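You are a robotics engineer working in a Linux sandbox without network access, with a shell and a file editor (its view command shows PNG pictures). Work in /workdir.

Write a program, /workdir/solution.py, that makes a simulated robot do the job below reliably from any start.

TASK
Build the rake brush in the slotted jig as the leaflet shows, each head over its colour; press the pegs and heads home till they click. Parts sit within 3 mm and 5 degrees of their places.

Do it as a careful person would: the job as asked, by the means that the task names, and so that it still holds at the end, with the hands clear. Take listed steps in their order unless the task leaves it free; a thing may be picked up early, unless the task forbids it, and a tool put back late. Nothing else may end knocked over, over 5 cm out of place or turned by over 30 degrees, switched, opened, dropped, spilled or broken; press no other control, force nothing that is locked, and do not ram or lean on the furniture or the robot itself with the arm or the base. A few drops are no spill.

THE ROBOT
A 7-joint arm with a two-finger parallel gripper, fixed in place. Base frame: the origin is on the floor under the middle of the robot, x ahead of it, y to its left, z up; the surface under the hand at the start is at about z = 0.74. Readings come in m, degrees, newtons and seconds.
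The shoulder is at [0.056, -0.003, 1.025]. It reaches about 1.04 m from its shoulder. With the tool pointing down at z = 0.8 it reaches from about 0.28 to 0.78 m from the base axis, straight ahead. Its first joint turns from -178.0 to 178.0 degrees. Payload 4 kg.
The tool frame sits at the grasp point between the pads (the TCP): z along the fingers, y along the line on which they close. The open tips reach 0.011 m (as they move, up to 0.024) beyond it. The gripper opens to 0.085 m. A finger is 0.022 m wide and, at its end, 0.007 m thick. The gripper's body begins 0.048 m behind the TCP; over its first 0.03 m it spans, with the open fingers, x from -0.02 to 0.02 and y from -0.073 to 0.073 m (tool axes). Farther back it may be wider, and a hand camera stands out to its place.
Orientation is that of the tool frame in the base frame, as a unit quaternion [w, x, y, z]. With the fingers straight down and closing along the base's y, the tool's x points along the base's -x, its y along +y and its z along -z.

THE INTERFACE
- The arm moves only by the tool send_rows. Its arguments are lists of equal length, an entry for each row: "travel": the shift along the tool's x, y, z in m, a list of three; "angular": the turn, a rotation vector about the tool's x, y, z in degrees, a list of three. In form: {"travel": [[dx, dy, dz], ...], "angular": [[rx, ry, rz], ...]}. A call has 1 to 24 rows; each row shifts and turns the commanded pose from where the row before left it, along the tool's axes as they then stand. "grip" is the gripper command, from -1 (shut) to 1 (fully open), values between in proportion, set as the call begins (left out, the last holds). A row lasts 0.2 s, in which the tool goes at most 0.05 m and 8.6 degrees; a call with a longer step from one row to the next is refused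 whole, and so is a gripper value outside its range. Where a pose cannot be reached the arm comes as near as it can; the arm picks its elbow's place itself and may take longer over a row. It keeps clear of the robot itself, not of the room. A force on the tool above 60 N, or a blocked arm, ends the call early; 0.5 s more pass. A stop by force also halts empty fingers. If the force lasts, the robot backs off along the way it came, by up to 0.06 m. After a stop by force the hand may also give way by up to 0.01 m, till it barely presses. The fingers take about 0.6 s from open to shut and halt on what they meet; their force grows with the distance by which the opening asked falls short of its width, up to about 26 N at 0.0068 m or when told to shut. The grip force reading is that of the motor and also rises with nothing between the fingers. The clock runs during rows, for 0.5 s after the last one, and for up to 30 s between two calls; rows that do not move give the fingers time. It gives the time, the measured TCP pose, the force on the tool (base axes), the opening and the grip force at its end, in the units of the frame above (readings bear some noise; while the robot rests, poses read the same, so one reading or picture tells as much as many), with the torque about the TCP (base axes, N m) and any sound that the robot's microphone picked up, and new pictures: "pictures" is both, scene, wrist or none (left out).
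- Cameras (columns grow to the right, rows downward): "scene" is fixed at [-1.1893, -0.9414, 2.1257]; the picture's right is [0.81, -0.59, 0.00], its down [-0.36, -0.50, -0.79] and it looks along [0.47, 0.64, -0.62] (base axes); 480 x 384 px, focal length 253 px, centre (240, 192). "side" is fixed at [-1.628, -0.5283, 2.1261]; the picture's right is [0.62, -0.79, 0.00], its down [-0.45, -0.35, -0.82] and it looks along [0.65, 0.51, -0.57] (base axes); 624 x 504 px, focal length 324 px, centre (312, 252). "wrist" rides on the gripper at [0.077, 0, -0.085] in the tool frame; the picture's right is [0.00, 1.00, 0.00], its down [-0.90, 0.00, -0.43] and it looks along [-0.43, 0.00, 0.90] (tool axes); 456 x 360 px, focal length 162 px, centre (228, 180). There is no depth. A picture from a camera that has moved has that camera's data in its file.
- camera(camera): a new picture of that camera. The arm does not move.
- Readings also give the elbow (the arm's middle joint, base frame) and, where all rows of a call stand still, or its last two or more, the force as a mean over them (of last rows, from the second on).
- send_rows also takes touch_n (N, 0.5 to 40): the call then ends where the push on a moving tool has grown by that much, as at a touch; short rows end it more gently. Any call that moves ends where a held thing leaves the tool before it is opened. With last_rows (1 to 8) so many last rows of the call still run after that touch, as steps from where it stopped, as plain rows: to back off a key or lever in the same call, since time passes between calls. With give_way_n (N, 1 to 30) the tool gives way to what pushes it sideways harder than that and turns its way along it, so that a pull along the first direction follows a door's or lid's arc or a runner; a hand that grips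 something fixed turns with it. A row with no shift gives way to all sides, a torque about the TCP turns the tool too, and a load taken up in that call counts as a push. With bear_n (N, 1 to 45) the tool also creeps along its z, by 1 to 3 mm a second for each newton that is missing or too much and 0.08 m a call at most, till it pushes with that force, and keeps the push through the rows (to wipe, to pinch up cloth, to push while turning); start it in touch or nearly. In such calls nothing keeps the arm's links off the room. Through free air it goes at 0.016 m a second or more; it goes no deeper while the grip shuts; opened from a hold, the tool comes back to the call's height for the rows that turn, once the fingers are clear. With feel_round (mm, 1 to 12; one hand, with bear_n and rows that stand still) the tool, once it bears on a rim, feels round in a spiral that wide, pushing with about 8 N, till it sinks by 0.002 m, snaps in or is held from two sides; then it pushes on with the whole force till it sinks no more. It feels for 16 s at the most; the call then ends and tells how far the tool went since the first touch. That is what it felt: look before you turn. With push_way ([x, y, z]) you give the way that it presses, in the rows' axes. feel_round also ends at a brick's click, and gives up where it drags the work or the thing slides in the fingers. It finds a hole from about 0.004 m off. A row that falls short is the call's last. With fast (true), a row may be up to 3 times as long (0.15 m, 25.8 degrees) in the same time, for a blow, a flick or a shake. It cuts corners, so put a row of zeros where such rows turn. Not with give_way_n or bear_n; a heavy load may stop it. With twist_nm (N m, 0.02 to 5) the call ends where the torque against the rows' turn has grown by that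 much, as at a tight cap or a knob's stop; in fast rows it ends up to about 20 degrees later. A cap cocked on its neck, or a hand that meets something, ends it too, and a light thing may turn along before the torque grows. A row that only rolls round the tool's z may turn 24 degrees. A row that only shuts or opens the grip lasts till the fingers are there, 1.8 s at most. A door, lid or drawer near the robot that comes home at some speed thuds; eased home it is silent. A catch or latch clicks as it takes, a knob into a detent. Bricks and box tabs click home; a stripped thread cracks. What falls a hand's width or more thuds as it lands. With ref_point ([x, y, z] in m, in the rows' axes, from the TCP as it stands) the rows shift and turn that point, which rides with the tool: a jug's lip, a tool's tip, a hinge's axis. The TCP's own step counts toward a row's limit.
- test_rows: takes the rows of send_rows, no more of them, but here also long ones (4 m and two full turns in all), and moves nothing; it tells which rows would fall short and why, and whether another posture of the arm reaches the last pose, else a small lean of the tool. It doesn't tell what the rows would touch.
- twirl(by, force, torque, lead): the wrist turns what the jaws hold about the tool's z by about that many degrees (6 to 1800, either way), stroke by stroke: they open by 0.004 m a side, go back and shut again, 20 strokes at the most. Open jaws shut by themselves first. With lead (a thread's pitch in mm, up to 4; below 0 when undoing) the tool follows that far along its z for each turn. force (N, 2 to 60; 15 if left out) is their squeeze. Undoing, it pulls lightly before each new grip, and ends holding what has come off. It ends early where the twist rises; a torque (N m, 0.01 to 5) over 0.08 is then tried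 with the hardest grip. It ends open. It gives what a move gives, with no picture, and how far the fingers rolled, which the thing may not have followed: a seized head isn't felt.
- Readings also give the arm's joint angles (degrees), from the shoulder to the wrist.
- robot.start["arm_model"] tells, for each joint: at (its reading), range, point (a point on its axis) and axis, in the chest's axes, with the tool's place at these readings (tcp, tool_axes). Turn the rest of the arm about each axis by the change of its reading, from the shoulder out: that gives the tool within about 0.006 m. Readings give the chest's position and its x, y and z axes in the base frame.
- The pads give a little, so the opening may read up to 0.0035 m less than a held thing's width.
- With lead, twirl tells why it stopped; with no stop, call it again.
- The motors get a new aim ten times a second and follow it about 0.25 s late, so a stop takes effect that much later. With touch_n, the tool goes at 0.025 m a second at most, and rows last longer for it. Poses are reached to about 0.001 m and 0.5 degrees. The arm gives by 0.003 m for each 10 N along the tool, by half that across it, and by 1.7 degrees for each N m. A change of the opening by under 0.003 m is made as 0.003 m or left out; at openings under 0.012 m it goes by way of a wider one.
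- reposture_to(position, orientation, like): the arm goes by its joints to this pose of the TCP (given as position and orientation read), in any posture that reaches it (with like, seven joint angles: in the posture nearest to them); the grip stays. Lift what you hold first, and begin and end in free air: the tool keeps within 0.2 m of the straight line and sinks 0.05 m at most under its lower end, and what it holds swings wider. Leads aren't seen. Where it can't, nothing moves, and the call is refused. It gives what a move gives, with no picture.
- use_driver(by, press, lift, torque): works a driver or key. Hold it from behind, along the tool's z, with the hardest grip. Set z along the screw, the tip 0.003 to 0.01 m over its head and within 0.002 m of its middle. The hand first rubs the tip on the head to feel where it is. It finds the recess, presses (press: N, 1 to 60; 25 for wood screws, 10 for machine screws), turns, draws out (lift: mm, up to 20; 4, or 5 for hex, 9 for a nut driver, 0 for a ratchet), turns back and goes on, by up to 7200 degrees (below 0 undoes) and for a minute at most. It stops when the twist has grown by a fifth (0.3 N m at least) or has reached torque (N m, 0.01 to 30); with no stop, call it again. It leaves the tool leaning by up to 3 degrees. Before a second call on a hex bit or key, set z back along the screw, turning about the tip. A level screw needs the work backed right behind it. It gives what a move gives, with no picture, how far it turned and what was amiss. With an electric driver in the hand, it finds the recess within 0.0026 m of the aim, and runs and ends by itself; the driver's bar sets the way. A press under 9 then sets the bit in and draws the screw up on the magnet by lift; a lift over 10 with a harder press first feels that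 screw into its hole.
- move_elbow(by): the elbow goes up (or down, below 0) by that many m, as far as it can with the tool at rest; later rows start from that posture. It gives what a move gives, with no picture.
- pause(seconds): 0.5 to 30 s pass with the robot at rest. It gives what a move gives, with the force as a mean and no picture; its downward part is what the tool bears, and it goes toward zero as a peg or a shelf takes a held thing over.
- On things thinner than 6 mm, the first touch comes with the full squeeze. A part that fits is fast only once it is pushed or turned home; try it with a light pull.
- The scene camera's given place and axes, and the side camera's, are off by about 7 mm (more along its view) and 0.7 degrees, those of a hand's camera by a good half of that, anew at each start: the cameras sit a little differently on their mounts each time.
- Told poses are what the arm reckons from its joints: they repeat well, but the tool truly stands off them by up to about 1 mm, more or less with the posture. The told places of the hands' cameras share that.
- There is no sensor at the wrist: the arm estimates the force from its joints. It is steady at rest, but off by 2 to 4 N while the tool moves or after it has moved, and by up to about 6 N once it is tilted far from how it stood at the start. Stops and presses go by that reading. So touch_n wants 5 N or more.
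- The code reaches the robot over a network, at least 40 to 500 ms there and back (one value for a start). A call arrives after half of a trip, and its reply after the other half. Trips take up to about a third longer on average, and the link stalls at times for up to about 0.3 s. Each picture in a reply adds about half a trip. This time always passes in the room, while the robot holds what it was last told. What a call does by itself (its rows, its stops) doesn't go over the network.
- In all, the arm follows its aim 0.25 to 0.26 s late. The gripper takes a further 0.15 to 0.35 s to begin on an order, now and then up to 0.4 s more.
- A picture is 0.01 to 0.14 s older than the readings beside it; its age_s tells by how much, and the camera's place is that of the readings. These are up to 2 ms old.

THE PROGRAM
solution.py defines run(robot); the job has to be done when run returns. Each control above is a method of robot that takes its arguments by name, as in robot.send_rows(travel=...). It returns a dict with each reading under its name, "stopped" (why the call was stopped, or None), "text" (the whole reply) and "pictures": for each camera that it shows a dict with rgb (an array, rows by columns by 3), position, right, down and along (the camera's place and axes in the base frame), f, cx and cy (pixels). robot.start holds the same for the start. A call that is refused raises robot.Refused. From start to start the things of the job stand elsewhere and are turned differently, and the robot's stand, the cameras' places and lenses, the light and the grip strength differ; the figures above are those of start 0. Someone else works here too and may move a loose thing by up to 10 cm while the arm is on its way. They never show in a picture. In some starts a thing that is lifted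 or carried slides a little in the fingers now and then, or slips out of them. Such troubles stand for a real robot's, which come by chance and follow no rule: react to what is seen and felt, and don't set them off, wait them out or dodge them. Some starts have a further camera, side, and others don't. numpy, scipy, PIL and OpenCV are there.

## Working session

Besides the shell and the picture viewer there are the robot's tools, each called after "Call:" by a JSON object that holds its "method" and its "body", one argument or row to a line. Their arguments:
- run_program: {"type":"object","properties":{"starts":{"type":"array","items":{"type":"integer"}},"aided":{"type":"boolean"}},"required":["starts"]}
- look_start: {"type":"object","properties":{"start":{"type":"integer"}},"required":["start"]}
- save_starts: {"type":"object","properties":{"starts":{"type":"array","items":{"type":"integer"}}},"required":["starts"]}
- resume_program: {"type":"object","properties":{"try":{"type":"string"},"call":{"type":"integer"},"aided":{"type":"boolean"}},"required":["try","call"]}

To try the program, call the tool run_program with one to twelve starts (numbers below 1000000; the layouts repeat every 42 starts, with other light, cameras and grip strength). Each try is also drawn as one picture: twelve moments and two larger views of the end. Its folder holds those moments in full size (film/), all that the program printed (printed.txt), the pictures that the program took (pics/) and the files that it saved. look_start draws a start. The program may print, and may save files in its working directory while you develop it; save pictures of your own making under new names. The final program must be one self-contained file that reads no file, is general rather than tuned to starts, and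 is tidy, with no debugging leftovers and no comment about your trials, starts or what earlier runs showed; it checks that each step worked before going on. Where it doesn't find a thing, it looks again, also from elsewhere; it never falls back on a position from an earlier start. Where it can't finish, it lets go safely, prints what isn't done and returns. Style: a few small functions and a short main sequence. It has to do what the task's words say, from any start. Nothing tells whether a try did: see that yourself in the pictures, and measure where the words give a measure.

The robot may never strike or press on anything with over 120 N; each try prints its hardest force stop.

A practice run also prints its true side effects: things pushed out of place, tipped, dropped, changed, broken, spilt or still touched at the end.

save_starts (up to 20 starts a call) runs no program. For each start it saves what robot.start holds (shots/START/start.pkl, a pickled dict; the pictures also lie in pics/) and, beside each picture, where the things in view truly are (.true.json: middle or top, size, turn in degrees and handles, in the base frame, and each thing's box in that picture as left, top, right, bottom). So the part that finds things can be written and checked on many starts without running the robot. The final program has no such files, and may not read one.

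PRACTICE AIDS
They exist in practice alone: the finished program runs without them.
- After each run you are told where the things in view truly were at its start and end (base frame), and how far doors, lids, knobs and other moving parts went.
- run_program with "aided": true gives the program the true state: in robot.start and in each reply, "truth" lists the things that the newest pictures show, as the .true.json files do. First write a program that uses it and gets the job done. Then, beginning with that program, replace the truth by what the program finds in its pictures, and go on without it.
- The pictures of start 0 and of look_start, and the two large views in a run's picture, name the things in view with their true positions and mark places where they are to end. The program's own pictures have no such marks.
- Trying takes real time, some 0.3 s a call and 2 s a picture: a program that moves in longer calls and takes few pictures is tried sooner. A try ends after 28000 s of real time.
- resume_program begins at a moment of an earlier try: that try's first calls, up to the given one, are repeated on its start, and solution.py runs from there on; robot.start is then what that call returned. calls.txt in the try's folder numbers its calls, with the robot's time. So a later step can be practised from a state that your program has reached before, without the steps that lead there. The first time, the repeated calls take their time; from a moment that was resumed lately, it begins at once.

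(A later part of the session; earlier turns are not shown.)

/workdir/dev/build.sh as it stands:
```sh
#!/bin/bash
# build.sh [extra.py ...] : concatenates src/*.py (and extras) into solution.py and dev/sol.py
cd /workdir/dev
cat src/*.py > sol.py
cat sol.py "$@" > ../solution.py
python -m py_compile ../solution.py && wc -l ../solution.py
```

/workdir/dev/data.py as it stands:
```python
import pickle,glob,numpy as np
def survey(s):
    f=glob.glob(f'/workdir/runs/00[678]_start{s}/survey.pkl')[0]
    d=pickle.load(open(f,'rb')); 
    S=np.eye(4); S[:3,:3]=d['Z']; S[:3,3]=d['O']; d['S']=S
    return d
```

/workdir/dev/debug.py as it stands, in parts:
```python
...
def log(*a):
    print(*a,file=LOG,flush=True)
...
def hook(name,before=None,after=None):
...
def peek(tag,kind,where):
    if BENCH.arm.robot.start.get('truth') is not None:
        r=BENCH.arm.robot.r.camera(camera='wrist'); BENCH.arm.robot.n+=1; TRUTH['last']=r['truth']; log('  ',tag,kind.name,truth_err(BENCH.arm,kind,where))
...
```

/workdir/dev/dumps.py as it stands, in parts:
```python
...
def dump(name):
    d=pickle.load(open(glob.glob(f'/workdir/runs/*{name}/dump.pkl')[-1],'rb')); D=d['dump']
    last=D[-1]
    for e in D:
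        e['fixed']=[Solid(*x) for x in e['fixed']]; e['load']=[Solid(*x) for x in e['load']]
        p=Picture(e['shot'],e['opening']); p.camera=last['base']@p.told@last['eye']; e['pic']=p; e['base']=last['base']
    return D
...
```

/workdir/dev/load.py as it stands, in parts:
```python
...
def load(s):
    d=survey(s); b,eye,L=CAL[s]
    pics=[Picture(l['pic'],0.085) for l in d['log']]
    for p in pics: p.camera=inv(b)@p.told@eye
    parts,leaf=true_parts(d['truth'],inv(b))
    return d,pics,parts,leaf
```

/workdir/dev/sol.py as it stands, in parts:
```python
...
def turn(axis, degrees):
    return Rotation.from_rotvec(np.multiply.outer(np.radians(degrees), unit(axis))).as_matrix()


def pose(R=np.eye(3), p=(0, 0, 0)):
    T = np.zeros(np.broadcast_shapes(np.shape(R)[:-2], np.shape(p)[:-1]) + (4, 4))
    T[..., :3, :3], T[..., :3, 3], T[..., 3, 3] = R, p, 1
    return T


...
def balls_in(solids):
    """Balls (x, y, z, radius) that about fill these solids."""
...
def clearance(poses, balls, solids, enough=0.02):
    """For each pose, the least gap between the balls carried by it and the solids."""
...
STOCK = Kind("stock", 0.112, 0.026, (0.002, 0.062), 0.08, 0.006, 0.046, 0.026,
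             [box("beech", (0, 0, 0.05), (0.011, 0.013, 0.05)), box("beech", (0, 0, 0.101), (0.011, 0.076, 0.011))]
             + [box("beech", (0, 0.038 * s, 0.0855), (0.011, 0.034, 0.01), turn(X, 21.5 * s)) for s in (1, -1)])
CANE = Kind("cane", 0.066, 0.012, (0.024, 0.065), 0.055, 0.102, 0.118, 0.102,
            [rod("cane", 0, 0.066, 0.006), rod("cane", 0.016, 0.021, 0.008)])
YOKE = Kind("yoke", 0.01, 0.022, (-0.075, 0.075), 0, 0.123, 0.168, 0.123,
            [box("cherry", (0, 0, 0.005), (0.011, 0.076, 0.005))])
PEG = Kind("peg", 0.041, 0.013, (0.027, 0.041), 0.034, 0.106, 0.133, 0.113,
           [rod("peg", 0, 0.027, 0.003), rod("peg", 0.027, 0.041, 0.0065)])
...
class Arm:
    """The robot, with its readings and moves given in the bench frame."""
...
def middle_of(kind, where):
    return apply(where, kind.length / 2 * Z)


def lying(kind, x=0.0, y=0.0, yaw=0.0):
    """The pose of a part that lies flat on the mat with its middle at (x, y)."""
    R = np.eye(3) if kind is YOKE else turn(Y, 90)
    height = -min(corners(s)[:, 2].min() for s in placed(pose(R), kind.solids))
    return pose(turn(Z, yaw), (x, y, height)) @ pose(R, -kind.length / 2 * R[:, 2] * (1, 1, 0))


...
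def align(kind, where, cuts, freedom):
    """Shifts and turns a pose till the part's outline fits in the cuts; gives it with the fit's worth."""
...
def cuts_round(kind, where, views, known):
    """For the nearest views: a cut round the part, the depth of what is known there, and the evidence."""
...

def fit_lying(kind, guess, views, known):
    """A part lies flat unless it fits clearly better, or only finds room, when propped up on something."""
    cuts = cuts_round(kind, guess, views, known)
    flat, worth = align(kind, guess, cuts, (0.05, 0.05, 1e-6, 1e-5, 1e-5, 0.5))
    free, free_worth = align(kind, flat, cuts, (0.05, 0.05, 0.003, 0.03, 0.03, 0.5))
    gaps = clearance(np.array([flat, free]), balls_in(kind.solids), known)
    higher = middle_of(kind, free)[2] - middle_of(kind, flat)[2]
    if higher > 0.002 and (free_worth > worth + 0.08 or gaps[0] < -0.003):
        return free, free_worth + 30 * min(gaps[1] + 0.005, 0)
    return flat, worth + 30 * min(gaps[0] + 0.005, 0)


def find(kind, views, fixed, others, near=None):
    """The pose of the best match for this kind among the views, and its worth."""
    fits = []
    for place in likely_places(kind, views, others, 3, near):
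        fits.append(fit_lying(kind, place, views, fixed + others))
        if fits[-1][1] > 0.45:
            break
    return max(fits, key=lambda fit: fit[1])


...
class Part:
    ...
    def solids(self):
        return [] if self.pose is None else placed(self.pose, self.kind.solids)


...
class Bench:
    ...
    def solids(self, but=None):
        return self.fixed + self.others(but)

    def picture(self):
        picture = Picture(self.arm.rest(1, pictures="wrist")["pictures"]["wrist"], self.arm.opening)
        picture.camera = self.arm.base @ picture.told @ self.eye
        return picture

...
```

```bash
cd /workdir/dev && cat src/50_plan.py src/55_look.py
```

```text
# ---------------------------------------------------------------- choosing grasps

class Part:
    """A part of the brush, with its pose as last known (None: not found) and the pose meant for it."""

    def __init__(self, kind, place=0.0, hole=None):
        self.kind, self.home = kind, pose(p=(0, place, kind.home))
        self.pose, self.racked, self.mounted = hole and pose(p=hole), bool(hole), False

    def solids(self):
        return [] if self.pose is None else placed(self.pose, self.kind.solids)


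# A hold is the part's pose in the tool frame once the fingers have shut; a gape is their opening before that.
Grasps = namedtuple("Grasps", "tools holds costs width")
Plan = namedtuple("Plan", "cost width gape hold pick pick_posture goal put_posture")
HOVER = 0.035


def spins(kind, step):
    """The turns about its own axis after which a part looks the same."""
    return pose(turn(Z, np.arange(0, 360, 180 if kind in (STOCK, YOKE) else step)))


def tools_at(R, middle, bite, width):
    """Tool poses whose tips reach by "bite" beyond a middle, as far as the mat lets them; and that bite."""
    overhang = 0.011 * np.abs(R[:, 2, 0]) + (width / 2 + 0.011) * np.abs(R[:, 2, 1]) + 0.0018
    deepest = (middle[:, 2] - overhang) / np.maximum(-R[:, 2, 2], 0.1)
    bite = np.minimum(bite, deepest - 0.3 * (0.012 - bite))
    return pose(R, middle + (bite - tip_reach(width))[:, None] * R[:, :, 2]), bite


def side_grasps(kind, where):
    """Grasps across a part's length."""
    low, high = kind.grippable
    frames = where @ spins(kind, 15) @ (pose(np.array([Z, X, Y]).T, 0.0085 * Z) if kind is YOKE else np.eye(4))
    places = np.linspace(low, high, 1 + int((high - low) / (0.0149 if kind is YOKE else 0.0029)))
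    frame, place, lean, bite, side = grid(range(len(frames)), places, np.arange(0, 151, 7.5), (0.012, 0.007, 0.002),
                                          (0, 180)).reshape(-1, 5).T
    frames = frames[frame.astype(int)]
    R = frames[:, :3, :3] @ turn(Y, lean) @ DOWN @ turn(Z, side)
    tools, bite = tools_at(R, frames[:, :3, 3] + place[:, None] * frames[:, :3, 2], bite, kind.width)
    along, lean = np.arange(low, high, 0.001), np.radians(lean)[:, None]
    across, behind = (along - place[:, None]) * np.sin(lean), (along - place[:, None]) * np.cos(lean) + bite[:, None]
    on_pad = (np.abs(across) < 0.0105) & (behind > 0.0005) & (behind < 0.035)
    contact = on_pad.sum(1)
    lever = np.abs((on_pad * along).sum(1) / np.maximum(contact, 1) - kind.balance)
    shallow = np.maximum(0.006 - (behind * on_pad).max(1), 0)
    costs = 0.06 * np.maximum(20 - contact, 0) + 25 * lever + 200 * shallow + 2 * np.abs(R[:, 2, 1]) + 0.8 * (1 + R[:, 2, 2])
    usable = (R[:, 2, 2] < -0.4) & (contact > 6)
    return Grasps(tools[usable], inv(tools[usable]) @ where, costs[usable], kind.width)


def end_grasps(kind, where):
    """Grasps from end to end, for a round part that lies too close to something for one across it."""
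    spin, aside, bite, side = grid(np.arange(0, 360, 7.5), np.arange(-3, 4) * 0.003, (0.012, 0.005), (0, 180)).reshape(-1, 4).T
    R = where[:3, :3] @ turn(Z, spin) @ turn(X, 90) @ turn(Z, side)
    tools, bite = tools_at(R, middle_of(kind, where) + aside[:, None] * R[:, :, 0], bite, kind.length)
    costs = 2.5 + 80 * np.abs(aside) - 60 * bite + 1 + R[:, 2, 2]
    usable = (R[:, 2, 2] < -0.6) & (bite > 0.001) & (kind not in (STOCK, YOKE))
    return Grasps(tools[usable], inv(tools[usable]) @ where, costs[usable], kind.length)


def askew(grasps, count=8000):
    """Some of these grasps made askew and off centre, leaving it to the fingers to draw the part straight."""
    chosen = RANDOM.permutation(np.resize(np.arange(len(grasps.costs)), count * bool(len(grasps.costs))))
    skew, off = RANDOM.uniform(-1, 1, (2, len(chosen)))
    tips = grasps.tools[chosen] @ pose(p=tip_reach(grasps.width) * Z)
    tools = (pose(turn(Z, 30 * skew) @ tips[:, :3, :3], tips[:, :3, 3])
             @ pose(p=np.outer(0.006 * off, Y) - tip_reach(grasps.width) * Z))
    return Grasps(tools, grasps.holds[chosen], grasps.costs[chosen] + 0.5 + 2 * skew ** 2 + 0.5 * off ** 2, grasps.width)


def rough_grasps(kind, where):
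    """All the grasps that will do for moving a part to a better spot."""
    grasps = [side_grasps(kind, where), end_grasps(kind, where)]
    if kind is PEG:
        grasps.append(side_grasps(kind._replace(width=0.0055, grippable=(0.001, 0.024), balance=0.04), where))
    return grasps + [askew(g) for g in grasps]


def tightness(sweep, balls, solids):
    """A cost for passing close to things at any of these stacks of poses; infinite for no room."""
    gaps = np.full(len(sweep[0]), 0.005)
    for poses in sweep:
        free = gaps > 0.0006
        if free.any():
            gaps[free] = np.minimum(gaps[free], clearance(poses[free], balls, solids, 0.005))
    return np.where(gaps > 0.0006, 4 * np.exp(-np.abs(gaps) / 0.001), np.inf)


def room_for(tools, opening, solids, own=()):
    """The tightness for the hand at these poses and above them; "own" are the solids between the fingers."""
    balls, things = hand_balls(opening), [s for s in solids if s.stuff not in ("mat", "tape")]
    cost = np.where(clearance(tools, balls, [MAT], 0.004) > 0.0006, 0, np.inf)
    for heights, obstacles in (((0, 0.015, 0.04, 0.08, 0.13), things), ((0, 0.006, 0.015), own)):
        free = np.isfinite(cost)
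        cost[free] += tightness([raised(tools[free], h) for h in heights], balls, obstacles)
    return cost


def plan_move(arm, own, grasps, goals, solids, limit):
    """The best way, under that limit of cost, to take a part with the solids "own" to one of the goals; or None."""
    steep = -grasps.holds[:, 2, :3] @ goals[:, 2, :3].T
    stretch = arm.kinematics.stretch(raised(grasps.tools, HOVER / 2))
    costs = np.where(steep > 0.35, (grasps.costs + stretch)[:, None] + 1.5 * (1 - steep), np.inf)
    gapes = np.clip(grasps.width + np.array([0.017, 0.026, 0.011, 0.006]), 0.0125, FULL_OPENING)
    order = np.argsort(costs.min(1))
    best = None
    for batch in np.array_split(order, 1 + len(order) // 200):
        if not len(batch) or costs[batch[0]].min() + 0.8 > limit:
            break
        tight = np.array([room_for(grasps.tools[batch], gape, solids, own) for gape in gapes])
        cost = costs[batch] + tight.min(0)[:, None]
        i, j = np.nonzero(cost < limit)
        puts = goals[j] @ inv(grasps.holds[batch[i]])
        cost = cost[i, j] + room_for(puts, grasps.width + 0.008, solids) + arm.kinematics.stretch(puts)
        chosen = [k for k in np.argsort(cost)[:30] if cost[k] < limit]
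        if not chosen:
            continue
        gape, i, j = gapes[tight.argmin(0)[i[chosen]]], batch[i[chosen]], j[chosen]
        q_pick, pick_strain = arm.kinematics.postures(raised(grasps.tools[i], HOVER / 2), arm.q)
        q_put, put_strain = arm.kinematics.postures(raised(puts[chosen], HOVER / 2), q_pick)
        cost = cost[chosen] + pick_strain + put_strain
        k = cost.argmin()
        if cost[k] < limit:
            limit = cost[k]
            best = Plan(limit, grasps.width, gape[k], grasps.holds[i[k]], grasps.tools[i[k]], q_pick[k], goals[j[k]], q_put[k])
    return best


def plan_mounting(arm, part, where, solids, limit):
    kind = part.kind
    goals = raised(part.home, kind.release - kind.home) @ spins(kind, 30 if kind is PEG else 90)
    return plan_move(arm, placed(where, kind.solids), side_grasps(kind, where), goals, solids, limit)


def free_spots(arm, part, solids):
    """Free spots on the mat from which the part can well be mounted, the best first."""
    kind = part.kind
    spots = np.array([lying(kind, *spot) for spot in
                      grid((-0.15, -0.12, -0.09), np.arange(-0.27, 0.28, 0.03), (0, 90, 270)).reshape(-1, 3)])
    gaps = clearance(spots, balls_in(kind.solids), [s for s in solids if s.stuff not in ("mat", "tape")], 0.04)
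    middles = np.array([middle_of(kind, spot) for spot in spots])
    appeal = (100 * gaps - 2 * norm(middles - middle_of(kind, part.pose), axis=1) - 2 * np.abs(middles[:, 1])
              - 10 * np.abs(middles[:, 0] + 0.12))
    for limit in (4.5, 7):
        for i in np.argsort(-appeal)[:12]:
            if gaps[i] > 0.01 and plan_mounting(arm, part, spots[i], solids, limit):
                yield spots[i]


def plan_parking(arm, part, solids, later=()):
    """A move to a free spot from which the part can well be mounted, also once the "later" solids stand."""
    best = None
    for spot in islice(free_spots(arm, part, [*solids, *later]), 1):
        for grasps in rough_grasps(part.kind, part.pose):
            goals = raised(spot, 0.0005) @ spins(part.kind, 15)
            best = plan_move(arm, part.solids(), grasps, goals, solids, best.cost if best else 14) or best
    return best


# ---------------------------------------------------------------- looking

class Bench:
    """The robot at its bench, with what is known of the things there."""

    def __init__(self, robot):
        self.arm, self.eye = Arm(robot), np.eye(4)
        self.fixed, self.parts, self.held = [], [], None

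    def loose(self):
        return [part for part in self.parts if not part.mounted and not part.racked]

    def others(self, but=None):
        return [solid for part in self.parts if part is not but for solid in part.solids()]

    def solids(self, but=None):
        return self.fixed + self.others(but)

    def picture(self):
        picture = Picture(self.arm.rest(1, pictures="wrist")["pictures"]["wrist"], self.arm.opening)
        picture.camera = self.arm.base @ picture.told @ self.eye
        return picture

    def views(self, pictures):
        return [view_of(picture, self.fixed) for picture in pictures]

    def go(self, goals, costs):
        """Travels to the cheapest of these tool poses that has room and is within reach."""
        room = clearance(goals, self.arm.balls(), self.solids()) > 0.015
        costs = np.where(room, costs + self.arm.kinematics.stretch(goals), np.inf)
        order = np.argsort(costs)[:np.isfinite(costs).sum()]
        for batch in (order[:24], order[24:120]):
            if len(batch):
                postures, strain = self.arm.kinematics.postures(goals[batch], self.arm.q)
                best = np.argmin(costs[batch] + strain)
                if np.isfinite(strain[best]):
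                    return self.arm.travel(goals[batch[best]], postures[best], self.solids())
        raise Trouble("no pose within reach for a look")

    def look(self, target, away, lean=0 * Z, roll=None, at=None):
        """A picture of the target from about so far away; the hand leans by the rotation vector "lean" (degrees)."""
        slant, side, spin, farther = grid((0, 12, 25), range(0, 360, 60), range(0, 360, 30), (1, 1.25, 1.6)).reshape(-1, 4).T
        R = turn(lean, norm(lean)) @ turn(Z, side) @ turn(Y, slant) @ turn(Z, spin - side) @ DOWN
        cameras = target - (away * farther)[:, None] * R[:, :, 2]
        costs = slant / 15 + 2 * farther + np.where((slant == 0) & (side > 0), np.inf, 0)
        if roll is not None:
            costs += 2 - 2 * np.cos(np.radians(spin - roll))
        if at is not None:
            costs += 3 * np.any([hit(target, cameras - target, solid) < 1 for solid in self.solids(at)], 0)
        self.go(pose(R, cameras - R @ CAMERA_MOUNT[:3, 3]), costs)
        return self.picture()


def find_bench(bench):
    """Looks over the table from high up till racks, tapes and jig stand out."""
    arm = bench.arm
    bench.fixed = [box("other", (0.8, 0, TABLE_HEIGHT), (0.6, 1.5, 0.15))]
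    pictures = [bench.picture()]
    for heading in (0, 45, -45, 85, -85):
        bench.go(pose(turn(Z, heading)) @ pose(turn(Y, -20) @ turn(Z, [180]) @ DOWN, (0.6, 0, TABLE_HEIGHT + 0.38)), 0)
        pictures.append(bench.picture())
        worth, place = guess_bench(pictures, TABLE_HEIGHT)
        if worth > 0.5:
            return place
    raise Trouble("the jig wasn't found")


def scan(bench):
    """Pictures of the whole mat."""
    loose = box("other", (0, 0, 0.04), (0.25, 0.45, 0.04))
    spots = [(-0.04, y, 0) for y in (0.27, 0.09, -0.09, -0.27)] + [(0.13, y, 0) for y in (-0.27, -0.09, 0.09, 0.27)]
    bench.fixed.append(loose)
    try:
        return [bench.look(np.array(spot), 0.27, -15 * Y, roll=180) for spot in spots]
    finally:
        bench.fixed.pop()


def measure_bench(bench, place):
    """Fixes the bench frame, the camera's seat and the leaflet's place; gives the pictures taken for it."""
    bench.arm.rebase(place)
    bench.fixed = FIXED + [solid._replace(half=solid.half + (0.02, 0.11, 0)) for solid in placed(pose(p=(0.1, 0, 0)), LEAFLET)]
    pictures = scan(bench)
    pictures += [bench.look(0.046 * Z, 0.18, 8 * side * X, roll=180 + 90 * side) for side in (1, -1)]
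    pictures.append(bench.look(LABEL.pose[:3, 3], 0.22, -42 * Y, roll=90))
    place, bench.eye, share = calibrate(pictures, place, bench.eye)
    if share < 0.5:
        raise Trouble("the jig's place couldn't be measured")
    bench.arm.rebase(place)
    for picture in pictures:
        picture.camera = bench.arm.base @ picture.told @ bench.eye
    bench.fixed = FIXED + placed(find_leaflet(pictures), LEAFLET)
    return pictures


def read_label(pictures):
    """The kinds of head that the coloured squares on the jig ask for, from right to left."""
    spots = grid([-0.037], np.linspace(-0.005, 0.005, 5), np.linspace(0.025, 0.035, 5)).reshape(-1, 3) + np.outer(ROW, Y)[:, None]
    wanted = np.array([STUFFS[colour][:3] for colour in COLOURS])
    for picture in sorted(pictures, key=lambda p: angle_between(p.camera[:3, 3] - LABEL.pose[:3, 3], -X)):
        shades = np.median(np.log(sample(picture.rgb, picture.project(spots)) + 8) @ TO_SHADES, 1)
        misfit = norm((shades - shades.mean(0))[:, None] - (wanted - wanted.mean(0)), axis=2)
        squares, heads = linear_sum_assignment(misfit ** 2)
        if misfit[squares, heads].max() < 0.4:
            return [HEADS[i] for i in heads]
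    raise Trouble("the colours on the jig couldn't be read")


def find_parts(bench, pictures):
    """Finds all the parts that lie about, the larger and gaudier ones first."""
    views = bench.views(pictures)
    for part in bench.loose():
        part.pose = None
    for part in sorted(bench.loose(), key=lambda part: (part.kind is PEG, part.kind not in HEADS)):
        where, worth = find(part.kind, views, bench.fixed, bench.others(part))
        part.pose = where if worth > 0.1 else None


def look_closely(bench, part):
    """Two pictures of a lying part, from either side of its length."""
    middle = middle_of(part.kind, part.pose)
    length = unit(part.pose[:3, 1 if part.kind in (STOCK, YOKE) else 2] * (1, 1, 0))
    return bench.views([bench.look(middle, 0.16, side * 18 * length, at=part) for side in (1, -1)])


def locate(bench, part):
    """Measures where a part lies now; searches near by, then all over, if it isn't where it was."""
    kind = part.kind
    for attempt in range(0 if part.racked else 4):
        if part.pose is None:
            part.pose, _ = find(kind, bench.views(scan(bench)), bench.fixed, bench.others(part))
        views = look_closely(bench, part)
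        where, worth = fit_lying(kind, part.pose, views, bench.solids(part))
        if worth < 0.45:
            where, worth = max((where, worth), find(kind, views, bench.fixed, bench.others(part), middle_of(kind, where)),
                               key=lambda fit: fit[1])
        moved = norm(middle_of(kind, where) - middle_of(kind, part.pose))
        part.pose = where if worth > 0.25 else None
        if worth > 0.25 and moved < 0.03:
            return
    if not part.racked:
        raise Trouble(f"the {kind.name} wasn't found")
```

```bash
cd /workdir/dev && cat src/60_steps.py debug.py load.py dumps.py
```

```text
# ---------------------------------------------------------------- handling the parts

def pick(bench, part, plan):
    """Takes the part as planned and lifts it; gives its pose in the tool frame."""
    arm = bench.arm
    arm.grip(plan.gape)
    arm.travel(raised(plan.pick, HOVER), plan.pick_posture, bench.solids())
    if arm.lower(plan.pick) > 0.003:
        raise Trouble(f"something is in the way at the {part.kind.name}")
    arm.grip(0)
    part.racked = False
    if abs(arm.opening + 0.001 - plan.width) > 0.0035:
        arm.grip(plan.gape)
        raise Trouble(f"the fingers missed the {part.kind.name}")
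    off = inv(arm.tool) @ plan.pick
    hold = nudged([off[0, 3], 0, off[2, 3], 0, off[0, 2], 0]) @ plan.hold
    arm.load, bench.held = placed(hold, part.kind.solids), (part, plan)
    arm.line(raised(arm.aim, HOVER))
    return hold


def let_go(bench):
    """Eases the push, opens the fingers and draws them back."""
    arm = bench.arm
    arm.line(arm.tool)
    arm.load, bench.held = [], None
    arm.grip(max(arm.opening + 0.009, 0.015))
    arm.line(arm.aim @ pose(p=-0.04 * Z))


def lay_down(bench, put, posture):
    arm = bench.arm
    arm.travel(raised(put, HOVER), posture, bench.solids(bench.held[0]))
    arm.lower(put)
    let_go(bench)


def push(arm, floor, most, steady=0.0):
    """Presses down in small steps till a click, the floor's height or that force; tells the force that it met.

    With "steady" above 0 it works against the arm's drifting aside.
    """
    clicks, idle, start, force = arm.clicks, arm.reading["contact_force"][2], arm.tool[:3, 3], 0
    while arm.clicks == clicks and force < most and arm.tool[2, 3] > floor and arm.aim[2, 3] > floor - 0.025:
        step = steady * (start - arm.tool[:3, 3]) * (1, 1, 0) - 0.002 * Z
        force = arm.line(shifted(arm.aim, step), step=0.0015)["contact_force"][2] - idle
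    return force


def insert(bench, part, plan):
    """Brings the part over its place and lowers it in."""
    arm, kind = bench.arm, part.kind
    put = plan.goal @ inv(pick(bench, part, plan))
    depth = kind.entry - kind.release
    arm.travel(raised(put, depth + 0.015), plan.put_posture, bench.solids(part))
    arm.line(raised(put, depth + 0.005))
    left = arm.lower(raised(put, -0.002))
    if left > depth - 0.003:
        arm.bear(10)
        if arm.tool[2, 3] - put[2, 3] > depth - 0.004:
            arm.bear(10, 2, feel_round=5)
        arm.line(arm.tool)
        arm.lower(raised(arm.aim, put[2, 3] - 0.002 - arm.aim[2, 3]))
    if kind is not STOCK:
        push(arm, put[2, 3] - 0.003 * (kind is not PEG), 28 if kind in HEADS else 8)
    left = arm.tool[2, 3] - put[2, 3]
    if left > depth - 0.008:
        raise Trouble(f"the {kind.name} didn't go in")
    let_go(bench)
    part.pose, part.mounted = part.home, True


def press_home(bench, part):
    """Presses on the part's top with the shut finger tips, till it clicks."""
    arm = bench.arm
    top = apply(part.home, (part.kind.length + tip_reach(0)) * Z)
    spin, slant = grid((90, 270), (0, 15, -15, 30, -30)).reshape(-1, 2).T
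    arm.grip(0.012)
    bench.go(pose(turn(Y, slant) @ turn(Z, spin) @ DOWN, top + 0.05 * Z), np.abs(slant) / 10)
    arm.grip(0)
    arm.lower(pose(arm.aim[:3, :3], top), 6)
    push(arm, top[2] - 0.002, 30, steady=0.6)
    arm.line(raised(arm.tool, 0.04))


def get_clear(bench):
    """Puts back whatever the fingers hold, and lifts and opens them."""
    arm = bench.arm
    arm.line(raised(arm.tool, 0.06 if bench.held else 0.03))
    if bench.held and arm.opening > 0.003:
        plan = bench.held[1]
        lay_down(bench, plan.pick, plan.pick_posture)
    arm.load, bench.held = [], None
    arm.grip(FULL_OPENING)


# ---------------------------------------------------------------- the job

def built_before(bench, part):
    """The solids that the brush will have gained by this part's turn."""
    earlier = bench.parts[:bench.parts.index(part)]
    return [s for other in earlier if not other.mounted for s in placed(other.home, other.kind.solids)]


def neighbours(bench, part, reach):
    """The loose parts that come within that reach of this one, or of the space just over it; the nearest first."""
    balls, lifts = balls_in(part.solids()), pose(p=np.outer((0.006, 0.015, 0.03), Z))
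    gaps = {other: clearance(lifts, balls, other.solids(), 1.0).min() for other in bench.loose() if other is not part}
    return sorted((other for other in gaps if gaps[other] < reach), key=gaps.get)


def lying_on(bench, part):
    return [other for other in neighbours(bench, part, -0.001)
            if middle_of(other.kind, other.pose)[2] > middle_of(part.kind, part.pose)[2] + 0.004]


def make_room(bench, part):
    """Moves the part to a better spot or, failing that, one that lies on it or next to it; gives the one moved."""
    for other in lying_on(bench, part) or [part] + neighbours(bench, part, 0.05):
        if other is not part:
            locate(bench, other)
        plan = plan_parking(bench.arm, other, bench.solids(other), built_before(bench, other))
        if plan:
            put = plan.goal @ inv(pick(bench, other, plan))
            other.pose = plan.goal
            lay_down(bench, put, plan.put_posture)
            return other
    raise Trouble(f"there is no grasp for the {part.kind.name}")


def clear_from_jig(bench, part):
    """Moves a part that the growing brush would shut in; tells whether that is settled."""
    if part.pose is None or norm(middle_of(part.kind, part.pose)[:2] / (0.16, 0.19)) > 1:
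        return True
    if plan_mounting(bench.arm, part, part.pose, bench.solids(part) + built_before(bench, part), 5):
        return True
    locate(bench, part)
    return make_room(bench, part) is part


def mount(bench, part):
    """Puts the part in its place, or does a step toward that; tells whether it is in."""
    arm = bench.arm
    if not part.mounted:
        locate(bench, part)
        plan = not lying_on(bench, part) and plan_mounting(arm, part, part.pose, bench.solids(part), 7)
        if not plan:
            return not make_room(bench, part)
        part.clicks = arm.clicks
        insert(bench, part, plan)
    if part.kind in (PEG, *HEADS) and arm.clicks == part.clicks:
        press_home(bench, part)
        if arm.clicks == part.clicks:
            raise Trouble(f"the {part.kind.name} didn't click")
    return True


def persist(step, bench, part, tries):
    """Repeats a step till it is done, with a fresh look over the mat after any trouble; tells whether it is."""
    upset = False
    for _ in range(tries):
        try:
            get_clear(bench)
            if upset:
                find_parts(bench, scan(bench))
            upset = False
            if step(bench, part):
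                return True
        except Trouble as trouble:
            print(f"Trouble: {trouble}.")
            upset = True
    return False


def run(robot):
    bench = Bench(robot)
    pictures = measure_bench(bench, find_bench(bench))
    bench.parts = ([Part(STOCK)] + [Part(CANE, y, hole) for y, hole in zip(ROW, CANE_HOLES)] + [Part(YOKE)]
                   + [Part(PEG, y) for y in (-PEG_PLACE, PEG_PLACE)]
                   + [Part(kind, y) for kind, y in zip(read_label(pictures), ROW)])
    find_parts(bench, pictures)
    for part in bench.loose()[1:]:
        persist(clear_from_jig, bench, part, 4)
    for part in bench.parts:
        if not persist(mount, bench, part, 6):
            break
    get_clear(bench)

# ======== DEBUG HOOKS (practice only)
import pickle, time, traceback
LOG=open('log.txt','w'); TRUTH={'all':[], 'last':[]}; DUMP=[]
def log(*a):
    print(*a,file=LOG,flush=True)
def mm(v,d=1): return np.round(np.array(v)*1000,d).tolist()
def tname(kind): return {'stock':'brush stock','cane':'short cane','yoke':'brush yoke','peg':'locking peg'}.get(kind.name) or kind.name.replace(' head',' brush head')
def truth_err(arm,kind,where):
    L=[t for t in TRUTH['last'] if t['name']==tname(kind)]
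    if not L or where is None: return 'no truth'
    m=middle_of(kind,where); t=min(L,key=lambda t:norm(apply(arm.base,t['centre'])-m))
    return 'true-est %s tilt %.0f/%.0f'%(mm(apply(arm.base,t['centre'])-m),t['tilt'],angle_between(where[:3,2],Z))
class Spy:
    def __init__(s,robot): s.r=robot; s.start=robot.start; s.Refused=robot.Refused; s.n=0; s.arm=None
    def __getattr__(s,name):
        def call(**k):
            try: r=getattr(s.r,name)(**k)
            except s.Refused as e: log('   REFUSED',name,str(e)[:150]); raise
            s.n+=1
            if r.get('truth'): TRUTH['last']=r['truth']
            base=s.arm.base if s.arm else np.eye(4)
            o={a:round(b,2) if isinstance(b,float) else b for a,b in k.items() if a not in('travel','angular','position','orientation','like','push_way','pictures')}
            extra={a:r[a] for a in r if a not in s.start and not a.startswith(('joints allow','mean','truth','stopped')) and r[a]}
            if 'position' in r: log('   #%d t%.0f'%(s.n,r['time']),name[:4],o or '',mm(apply(base,r['position'])),'w%.1f'%(r['width']*1000),np.round(base[:3,:3]@r['contact_force'],1).tolist(),(r['stopped'] or '').replace('the force on the tool changed by as much as was asked','TOUCH')[:90],extra or '')
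            return r
        return call
def hook(name,before=None,after=None):
    f=globals()[name]
    def g(*a,**k):
        if before: before(*a,**k)
        t0=time.process_time()
        try: r=f(*a,**k)
        except Trouble as e:
            if not hasattr(e,'seen'): log('!!',name,e); e.seen=1
            raise
        if after: after(r,time.process_time()-t0,*a,**k)
        return r
    globals()[name]=g
_B=Bench.__init__
def _init(self,robot):
    global BENCH
    _B(self,robot); robot.arm=self.arm; BENCH=self
Bench.__init__=_init
_P=Bench.picture
def _pic(self):
    p=_P(self); r=self.arm.reading
    DUMP.append(dict(n=self.arm.robot.n,shot=r['pictures']['wrist'],opening=self.arm.opening,base=self.arm.base,eye=self.eye,tool=self.arm.tool,truth=r.get('truth'),load=[tuple(x) for x in self.arm.load],fixed=[tuple(x) for x in self.fixed],parts=[(x.kind.name,x.pose,x.mounted) for x in self.parts]))
    return p
Bench.picture=_pic
def peek(tag,kind,where):
    if BENCH.arm.robot.start.get('truth') is not None:
        r=BENCH.arm.robot.r.camera(camera='wrist'); BENCH.arm.robot.n+=1; TRUTH['last']=r['truth']; log('  ',tag,kind.name,truth_err(BENCH.arm,kind,where))
hook('guess_bench',after=lambda r,t,*a:log('guess',round(r[0],2),mm(r[1][:3,3]),'%.1fs'%t))
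hook('calibrate',after=lambda r,t,*a:log('calib',round(r[2],2),mm(r[0][:3,3]),'yaw %.2f'%np.degrees(np.arctan2(r[0][1,0],r[0][0,0])),mm(r[1][:3,3]),'%.1fs'%t))
hook('find_leaflet',after=lambda r,t,*a:log('leaflet',mm(r[:3,3])))
hook('read_label',after=lambda r,t,*a:log('label',[k.name for k in r]))
hook('find',after=lambda r,t,kind,*a:log('  find',kind.name,round(r[1],2),mm(middle_of(kind,r[0]),0),'%.1fs'%t))
hook('locate',after=lambda r,t,b,p:log('  located',p.kind.name,mm(middle_of(p.kind,p.pose),0),truth_err(b.arm,p.kind,p.pose),'%.1fs'%t))
hook('fit_lying',after=lambda r,t,kind,*a:log('    fit',kind.name,round(r[1],2),mm(middle_of(kind,r[0]),0)))
hook('mount',before=lambda b,p:log('== mount',p.kind.name),after=lambda r,t,b,p:r and peek('mounted',p.kind,p.home))
hook('pick',before=lambda b,p,pl:log('  pick cost %.1f w%.0f/%.0f'%(pl.cost,pl.width*1000,pl.gape*1000),mm(pl.pick[:3,3],0),'z',pl.pick[:3,2].round(2),'goal',mm(pl.goal[:3,3],0),'put z',(pl.goal@inv(pl.hold))[:3,2].round(2)),after=lambda r,t,b,p,pl:peek('held',p.kind,b.arm.tool@r))
hook('make_room',before=lambda b,p:log('== make room for',p.kind.name),after=lambda r,t,b,p:EVENTS.append(r.kind.name[:4]))
hook('let_go',before=lambda b:b.held and peek('before release',b.held[0].kind,b.arm.tool@b.arm.load[0].pose@inv(b.held[0].kind.solids[0].pose)))
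hook('press_home',before=lambda b,p:log('  press',p.kind.name))
hook('plan_parking',after=lambda r,t,*a:log('  plan_parking',bool(r),'%.1fs'%t))
EVENTS=[]
_run=run
def run(robot):
    spy=Spy(robot)
    try: _run(spy)
    except Exception as e: log(traceback.format_exc()); print('EXC',repr(e)[:200])
    print('calls',spy.n,'t %.0f'%BENCH.arm.reading['time'],'mounted',sum(p.mounted for p in BENCH.parts),'clicks',BENCH.arm.clicks,'parked',*EVENTS,'cpu %.0f'%time.process_time())
    pickle.dump(dict(dump=DUMP,start={k:v for k,v in robot.start.items() if k not in('pictures',)}),open('dump.pkl','wb'))
import sys,time,pickle; sys.path.insert(0,'/workdir/dev')
exec(open('/workdir/dev/sol.py').read()); exec(open('/workdir/dev/truthparts.py').read())
from data import survey
from montage import montage
CAL=pickle.load(open('/workdir/dev/calib.pkl','rb'))
def load(s):
    d=survey(s); b,eye,L=CAL[s]
    pics=[Picture(l['pic'],0.085) for l in d['log']]
    for p in pics: p.camera=inv(b)@p.told@eye
    parts,leaf=true_parts(d['truth'],inv(b))
    return d,pics,parts,leaf
exec(open('/workdir/dev/load.py').read())
import glob
def dump(name):
    d=pickle.load(open(glob.glob(f'/workdir/runs/*{name}/dump.pkl')[-1],'rb')); D=d['dump']
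    last=D[-1]
    for e in D:
        e['fixed']=[Solid(*x) for x in e['fixed']]; e['load']=[Solid(*x) for x in e['load']]
        p=Picture(e['shot'],e['opening']); p.camera=last['base']@p.told@last['eye']; e['pic']=p; e['base']=last['base']
    return D
def bgr(p): return p.rgb[...,::-1].astype('u1').copy()
```

```bash
cd /workdir/dev && cat t12.py; cat truthparts.py; grep -v '^   #' ../runs/019_start6/log.txt | head -120
```

```text
exec(open('/workdir/dev/dumps.py').read())
for name in ('019_start2','019_start1','019_start6'):
  D=dump(name); log=open(glob.glob(f'/workdir/runs/{name}/log.txt')[0]).read().split('\n')
  for i,l in enumerate(log):
    if 'located peg' in l:
        n=int([x for x in log[:i] if x.startswith('   #')][-1].split()[0][1:]); E=[e for e in D if e['n']<=n][-2:]
        c=np.array(eval(l[l.index('['):l.index(']')+1]))/1000
        views=[view_of(e['pic'],e['fixed']) for e in E]
        w,worth=find(PEG,views,E[0]['fixed'],[],c); cuts=cuts_round(PEG,w,views,E[0]['fixed']); out=[]
        for t in (0,8):
            edge=pose(p=(0,0,0.027)); low=w@edge; g=pose(turn(np.cross(w[:3,2],Z),t)@low[:3,:3],low[:3,3])@inv(edge)
            f,v=align(PEG,g,cuts,(0.05, 0.05, 1e-6, 1e-5, 1e-5, 0.5)); f2,v2=align(PEG,g,cuts,(0.05, 0.05, 0.002, 0.3, 0.3, 0.5))
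            out.append('%.3f free %.0f z%.1f %.3f'%(v,angle_between(f2[:3,2],Z),middle_of(PEG,f2)[2]*1000,v2))
        print(name,l[-18:],out)

def true_parts(things, base):
    parts=[]; leaflet=None
    for t in things:
        n=t['name']; c=np.array(t['centre']); yaw=t['yaw']; tilt=t['tilt']
        if n=='brush stock':
            k=STOCK
            R=turn(Z,yaw+90)@turn(Y,tilt)
        elif n=='brush yoke': k=YOKE; R=turn(Z,yaw+90)
        elif n=='short cane': k=CANE; R=turn(Z,yaw+180)@turn(Y,tilt)
        elif n.endswith('brush head'): n=n.split()[0]; k=HEADS[COLOURS.index(n)]; R=turn(Z,yaw+180)@turn(Y,tilt)
        elif n=='locking peg': k=PEG; R=turn(Z,yaw+180)@turn(Y,tilt)
        else:
            if n=='rake brush leaflet': leaflet=base@pose(turn(Z,yaw+90),[*c[:2],0.74])@pose(p=(-0.0968,0,0))
            continue
        parts.append(Part(k)); parts[-1].pose=base@pose(R,c-R[:,2]*k.length/2)
    return parts,leaflet

def fixed_solids(leaflet):
    return FIXED+placed(leaflet,LEAFLET)
guess 0.61 [570.0, -48.0, 740.0] 4.2s
calib 0.94 [569.6, -49.4, 739.5] yaw 0.10 [0.9, -1.6, 2.8] 0.3s
leaflet [111.0, 72.0, 0.0]
label ['hemp head', 'heather head', 'rush head', 'pine head', 'flax head']
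    fit hemp head 0.69 [-165.0, -153.0, 9.0]
  find hemp head 0.69 [-165.0, -153.0, 9.0] 2.8s
    fit heather head 0.64 [-22.0, 98.0, 9.0]
  find heather head 0.64 [-22.0, 98.0, 9.0] 2.6s
    fit rush head 0.64 [-66.0, -172.0, 9.0]
  find rush head 0.64 [-66.0, -172.0, 9.0] 2.3s
    fit pine head 0.62 [-46.0, -332.0, 9.0]
  find pine head 0.62 [-46.0, -332.0, 9.0] 2.3s
    fit flax head 0.56 [-60.0, -282.0, 9.0]
  find flax head 0.56 [-60.0, -282.0, 9.0] 2.6s
    fit stock 0.84 [-109.0, 170.0, 11.0]
  find stock 0.84 [-109.0, 170.0, 11.0] 1.7s
    fit yoke 0.63 [-76.0, -10.0, 5.0]
  find yoke 0.63 [-76.0, -10.0, 5.0] 1.5s
    fit peg 0.78 [-164.0, -50.0, 7.0]
  find peg 0.78 [-164.0, -50.0, 7.0] 1.4s
    fit peg 0.69 [-179.0, 62.0, 6.0]
  find peg 0.69 [-179.0, 62.0, 6.0] 1.4s
    fit heather head 0.59 [-22.0, 100.0, 9.0]
  located heather head [-22.0, 100.0, 9.0] true-est [0.6, -0.2, 0.2] tilt 90/90 1.5s
== make room for heather head
  plan_parking True 1.8s
  pick cost 0.9 w18/24 [-23.0, 105.0, 29.0] z [ 0.03 -0.13 -0.99] goal [-150.0, 304.0, 10.0] put z [-0.   -0.13 -0.99]
   held heather head true-est [0.4, 0.2, 0.2] tilt 90/90
   before release heather head true-est [-0.1, 0.2, 0.9] tilt 90/90
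== mount stock
    fit stock 0.77 [-109.0, 170.0, 11.0]
  located stock [-109.0, 170.0, 11.0] true-est [0.5, -0.6, 0.5] tilt 90/90 1.2s
  pick cost 5.8 w26/52 [-114.0, 170.0, 25.0] z [-0.79  0.   -0.61] goal [0.0, 0.0, 26.0] put z [ 0.61 -0.   -0.79]
   held stock true-est [1.0, 0.2, 0.6] tilt 90/90
   before release stock true-est [0.3, -0.2, 1.3] tilt 0/0
   mounted stock true-est [0.4, -0.6, 0.5] tilt 0/0
== mount cane
  located cane [67.0, 108.0, 38.0] true-est [0.6, -0.7, 0.5] tilt 0/0 0.0s
  pick cost 0.6 w12/29 [66.0, 106.0, 73.0] z [ 0.07  0.11 -0.99] goal [0.0, -44.0, 102.0] put z [ 0.07  0.11 -0.99]
   held cane true-est [0.5, 0.2, 0.3] tilt 0/0
   before release cane true-est [0.0, -0.1, 0.4] tilt 0/0
   mounted cane true-est [0.3, -0.6, 0.5] tilt 0/0
== mount cane
  located cane [67.0, 149.0, 38.0] true-est [0.6, -0.7, 0.5] tilt 0/0 0.0s
  pick cost 0.3 w12/29 [67.0, 149.0, 74.0] z [ 0.  0. -1.] goal [0.0, -22.0, 102.0] put z [ 0.  0. -1.]
   held cane true-est [0.4, -0.6, 1.1] tilt 0/0
   before release cane true-est [0.1, -0.5, 1.0] tilt 0/0
   mounted cane true-est [1.4, -0.6, 0.5] tilt 0/0
== mount cane
  located cane [67.0, 190.0, 38.0] true-est [0.7, -0.7, 0.5] tilt 0/0 0.0s
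  pick cost 0.4 w12/29 [67.0, 190.0, 74.0] z [ 0.  0. -1.] goal [0.0, 0.0, 102.0] put z [ 0.  0. -1.]
   held cane true-est [0.5, -0.9, 0.4] tilt 1/0
   before release cane true-est [0.5, -0.3, 0.5] tilt 0/0
   mounted cane true-est [0.4, -0.6, 0.5] tilt 0/0
== mount cane
  located cane [67.0, 231.0, 38.0] true-est [-66.6, -231.6, 97.5] tilt 0/0 0.0s
  pick cost 0.3 w12/29 [67.0, 231.0, 74.0] z [ 0.  0. -1.] goal [0.0, 22.0, 102.0] put z [ 0.  0. -1.]
   held cane true-est [0.8, -0.8, -0.2] tilt 0/0
   before release cane true-est [0.2, -0.3, 0.8] tilt 0/0
   mounted cane true-est [1.4, -0.6, 0.5] tilt 0/0
== mount cane
  located cane [67.0, 272.0, 38.0] true-est [-65.6, -250.6, 97.5] tilt 0/0 0.0s
  pick cost 0.4 w12/29 [67.0, 272.0, 74.0] z [ 0.  0. -1.] goal [0.0, 44.0, 102.0] put z [ 0.  0. -1.]
   held cane true-est [0.4, -0.2, 0.1] tilt 0/0
   before release cane true-est [0.4, -0.0, 0.3] tilt 0/0
   mounted cane true-est [0.5, -0.6, 0.5] tilt 0/0
== mount yoke
    fit yoke 0.64 [-76.0, -10.0, 5.0]
  located yoke [-76.0, -10.0, 5.0] true-est [0.1, 0.1, 0.5] tilt 0/0 1.7s
  pick cost 3.4 w22/39 [-82.0, -64.0, 28.0] z [ 0.04  0.38 -0.92] goal [0.0, 0.0, 123.0] put z [ 0.    0.38 -0.92]
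   held yoke true-est [1.0, -0.6, 0.5] tilt 0/0
   before release yoke true-est [0.3, 0.2, 2.2] tilt 2/0
   mounted yoke true-est [0.4, 0.4, 0.5] tilt 0/0
== mount peg
    fit peg 0.74 [-164.0, -50.0, 7.0]
  located peg [-164.0, -50.0, 7.0] true-est [0.7, 0.0, -0.0] tilt 90/90 1.6s
  pick cost 5.1 w13/30 [-174.0, -30.0, 29.0] z [ 0.17 -0.34 -0.92] goal [0.0, -66.0, 113.0] put z [ 0.46  0.8  -0.38]
   held peg true-est [0.7, -1.0, 0.7] tilt 90/90
   REFUSED reposture_to it found no way there; nothing moved
   REFUSED reposture_to it found no way there; nothing moved
   REFUSED reposture_to it found no way there; nothing moved
   before release peg true-est [0.0, -1.3, -0.2] tilt 4/1
  press peg
   mounted peg true-est [0.3, 0.4, -0.0] tilt 1/0
== mount peg
    fit peg 0.72 [-179.0, 62.0, 6.0]
  located peg [-179.0, 62.0, 6.0] true-est [0.8, -0.5, -0.0] tilt 90/90 1.5s
== make room for peg
  plan_parking True 1.1s
  pick cost 1.5 w13/30 [-187.0, 70.0, 28.0] z [-0.17  0.19 -0.97] goal [-120.0, -21.0, 7.0] put z [ 0.    0.26 -0.97]
   held peg true-est [0.3, -0.7, 0.5] tilt 90/90
   before release peg true-est [-0.2, -0.4, 0.6] tilt 90/90
== mount peg
    fit peg 0.67 [-118.0, 0.0, 7.0]
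  located peg [-118.0, 0.0, 7.0] true-est [0.4, -0.6, 0.5] tilt 90/90 1.6s
  pick cost 2.7 w13/30 [-118.0, 31.0, 25.0] z [ 0.   -0.79 -0.61] goal [0.0, 66.0, 113.0] put z [ 0.    0.61 -0.79]
   held peg true-est [0.6, -1.2, -0.6] tilt 89/90
   before release peg no truth
  press peg
   mounted peg true-est [0.5, -0.6, -0.0] tilt 1/0
== mount hemp head
    fit hemp head 0.65 [-165.0, -153.0, 9.0]
  located hemp head [-165.0, -153.0, 9.0] true-est [0.8, -1.4, 0.2] tilt 90/90 1.4s
  pick cost 2.0 w18/35 [-164.0, -158.0, 27.0] z [-0.12  0.7  -0.71] goal [0.0, -44.0, 153.0] put z [-0.   -0.71 -0.71]
   held hemp head true-est [-0.1, -0.8, 0.9] tilt 90/90
   before release hemp head true-est [-0.3, 0.1, 0.8] tilt 1/1
   mounted hemp head true-est [0.3, -0.6, 1.5] tilt 0/0
== mount heather head
    fit heather head 0.62 [-147.0, 272.0, 10.0]
  located heather head [-147.0, 272.0, 10.0] true-est [1.1, -1.8, -0.3] tilt 90/90 1.0s
  pick cost 2.3 w18/35 [-147.0, 271.0, 29.0] z [-0.01  0.38 -0.92] goal [0.0, -22.0, 153.0] put z [-0.   -0.92 -0.38]
   held heather head true-est [-0.1, -1.6, 0.1] tilt 90/90
   before release heather head true-est [-0.3, -0.3, 2.9] tilt 1/0
   mounted heather head true-est [0.4, 0.4, 1.5] tilt 0/0
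== mount rush head
    fit rush head 0.71 [-65.0, -171.0, 9.0]
  located rush head [-65.0, -171.0, 9.0] true-est [0.6, -0.2, 0.2] tilt 90/90 2.3s
  pick cost 2.1 w18/35 [-66.0, -173.0, 29.0] z [-0.1  -0.37 -0.92] goal [0.0, 0.0, 153.0] put z [ 0.    0.92 -0.38]
   held rush head true-est [0.7, -0.3, 0.9] tilt 90/90
   before release rush head no truth
```

```bash
cd /workdir && ls runs/019_start6 runs/019_start6/film; cat runs/019_start6/printed.txt | head; python - <<'E'
import pickle
d=pickle.load(open('/workdir/runs/019_start6/dump.pkl','rb'))
for t in d['dump'][-1]['truth']: print(t)
E
```

```text
runs/019_start6:
calls.txt
dump.pkl
film
film.png
log.txt
pics
printed.txt
solution.py

runs/019_start6/film:
00_0s.png
01_32s.png
02_59s.png
03_123s.png
04_155s.png
05_198s.png
06_245s.png
07_304s.png
08_377s.png
09_523s.png
10_648s.png
11_763s.png
calls 506 t 763 mounted 14 clicks 7 parked heat peg cpu 66
{'name': 'brush stock', 'centre': [0.57, -0.05, 0.802], 'size': [0.152, 0.022, 0.112], 'yaw': -90.0, 'tilt': 0, 'foot_top_z': [0.746, 0.858]}
{'name': 'brush yoke', 'centre': [0.57, -0.05, 0.868], 'size': [0.152, 0.022, 0.01], 'yaw': 90.0, 'tilt': 0, 'foot_top_z': [0.863, 0.873]}
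{'name': 'flax brush head', 'centre': [0.509, -0.332, 0.749], 'size': [0.019, 0.019, 0.068], 'yaw': 43.0, 'tilt': 90, 'foot_top_z': [0.74, 0.759]}
{'name': 'madder ink bottle', 'centre': [0.46, -0.44, 0.775], 'size': [0.036, 0.036, 0.07], 'yaw': -95.0, 'tilt': 0, 'foot_top_z': [0.74, 0.81]}
{'name': 'walnut ink bottle', 'centre': [0.56, -0.455, 0.775], 'size': [0.036, 0.036, 0.07], 'yaw': -86.0, 'tilt': 0, 'foot_top_z': [0.74, 0.81]}
{'name': 'woad ink bottle', 'centre': [0.46, -0.515, 0.775], 'size': [0.036, 0.036, 0.07], 'yaw': -84.0, 'tilt': 0, 'foot_top_z': [0.74, 0.81]}
{'name': 'weld ink bottle', 'centre': [0.46, -0.59, 0.775], 'size': [0.036, 0.036, 0.07], 'yaw': -98.0, 'tilt': 0, 'foot_top_z': [0.74, 0.81]}
{'name': 'ink stand', 'centre': [0.58, -0.67, 0.754], 'size': [0.222, 0.06, 0.028], 'yaw': -90.0, 'tilt': 0, 'foot_top_z': [0.74, 0.768]}
```

```bash
cd /workdir/dev && python - <<'E'
import re
p='src/45_parts.py'; s=open(p).read()
old=s[s.index('def fit_lying'):s.index('def find(kind')]
new='''def fit_lying(kind, guess, views, known):
    """A part lies flat unless it fits clearly better, or only finds room, when propped up on something."""
    cuts, sliding = cuts_round(kind, guess, views, known), (0.05, 0.05, 1e-6, 1e-5, 1e-5, 0.5)
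    axis = guess[:3, 1 if kind is YOKE else 2] if kind is not YOKE else guess[:3, 0]
    guess = lying(kind, *middle_of(kind, guess)[:2], np.degrees(np.arctan2(axis[1], axis[0])))
    fits = [align(kind, guess, cuts, sliding)]
    if kind is PEG:  # it also rests on the tip of its shank
        fits.append(align(kind, fits[0][0] @ pose(p=0.027 * Z) @ pose(turn(Y, -8)) @ pose(p=-0.027 * Z), cuts, sliding))
    if kind is CANE:  # only its node tells the ends apart
        fits.append(align(kind, fits[0][0] @ pose(turn(X, 180), kind.length * Z), cuts, sliding))
    flat, worth = max(fits, key=lambda fit: fit[1])
    free, free_worth = align(kind, flat, cuts, (0.05, 0.05, 0.003, 0.03, 0.03, 0.5))
    gaps = clearance(np.array([flat, free]), balls_in(kind.solids), known)
    higher = middle_of(kind, free)[2] - middle_of(kind, flat)[2]
    if higher > 0.002 and (free_worth > worth + 0.08 or gaps[0] < -0.003):
        return free, free_worth + 30 * min(gaps[1] + 0.005, 0)
    return flat, worth + 30 * min(gaps[0] + 0.005, 0)


'''
new=new.replace("axis = guess[:3, 1 if kind is YOKE else 2] if kind is not YOKE else guess[:3, 0]","axis = guess[:3, 0 if kind is YOKE else 2]")
open(p,'w').write(s.replace(old,new))
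p='debug.py'; s=open(p).read()
s=s.replace('''        r=BENCH.arm.robot.r.camera(camera='wrist'); BENCH.arm.robot.n+=1; TRUTH['last']=r['truth']; log(''','''        BENCH.picture(); DUMP[-1].update(tag=tag,kind=kind.name,where=where); log(''')
s=s.replace("hook('press_home'","""_L=Arm.lower
def _lower(self,goal,*a):
    b=BENCH
    if b.held and not getattr(b,'hovered',None) is b.held:
        b.hovered=b.held; peek('hover',b.held[0].kind,self.tool@self.load[0].pose@inv(b.held[0].kind.solids[0].pose))
    return _L(self,goal,*a)
Arm.lower=_lower
hook('press_home'""")
open(p,'w').write(s)
E
./build.sh debug.py && python - <<'E'
exec(open('/workdir/dev/sol.py').read())
w=lying(PEG,0,0,30); print(w.round(3)); t=w @ pose(p=0.027 * Z) @ pose(turn(Y, -8)) @ pose(p=-0.027 * Z); print(t.round(4), middle_of(PEG,t))
print(lying(YOKE,0,0,30).round(3), lying(STOCK,0,0,30).round(3))
E
```

```text
1317 ../solution.py
[[ 0.    -0.5    0.866 -0.018]
 [ 0.     0.866  0.5   -0.01 ]
 [-1.     0.     0.     0.006]
 [ 0.     0.     0.     1.   ]]
[[ 0.1205 -0.5     0.8576 -0.0175]
 [ 0.0696  0.866   0.4951 -0.0101]
 [-0.9903  0.      0.1392  0.0027]
 [ 0.      0.      0.      1.    ]] [5.47826480e-05 3.16287766e-05 5.59537484e-03]
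[[ 0.866 -0.5    0.     0.   ]
 [ 0.5    0.866  0.     0.   ]
 [ 0.     0.     1.     0.   ]
 [ 0.     0.     0.     1.   ]] [[ 0.    -0.5    0.866 -0.048]
 [ 0.     0.866  0.5   -0.028]
 [-1.     0.     0.     0.011]
 [ 0.     0.     0.     1.   ]]
```

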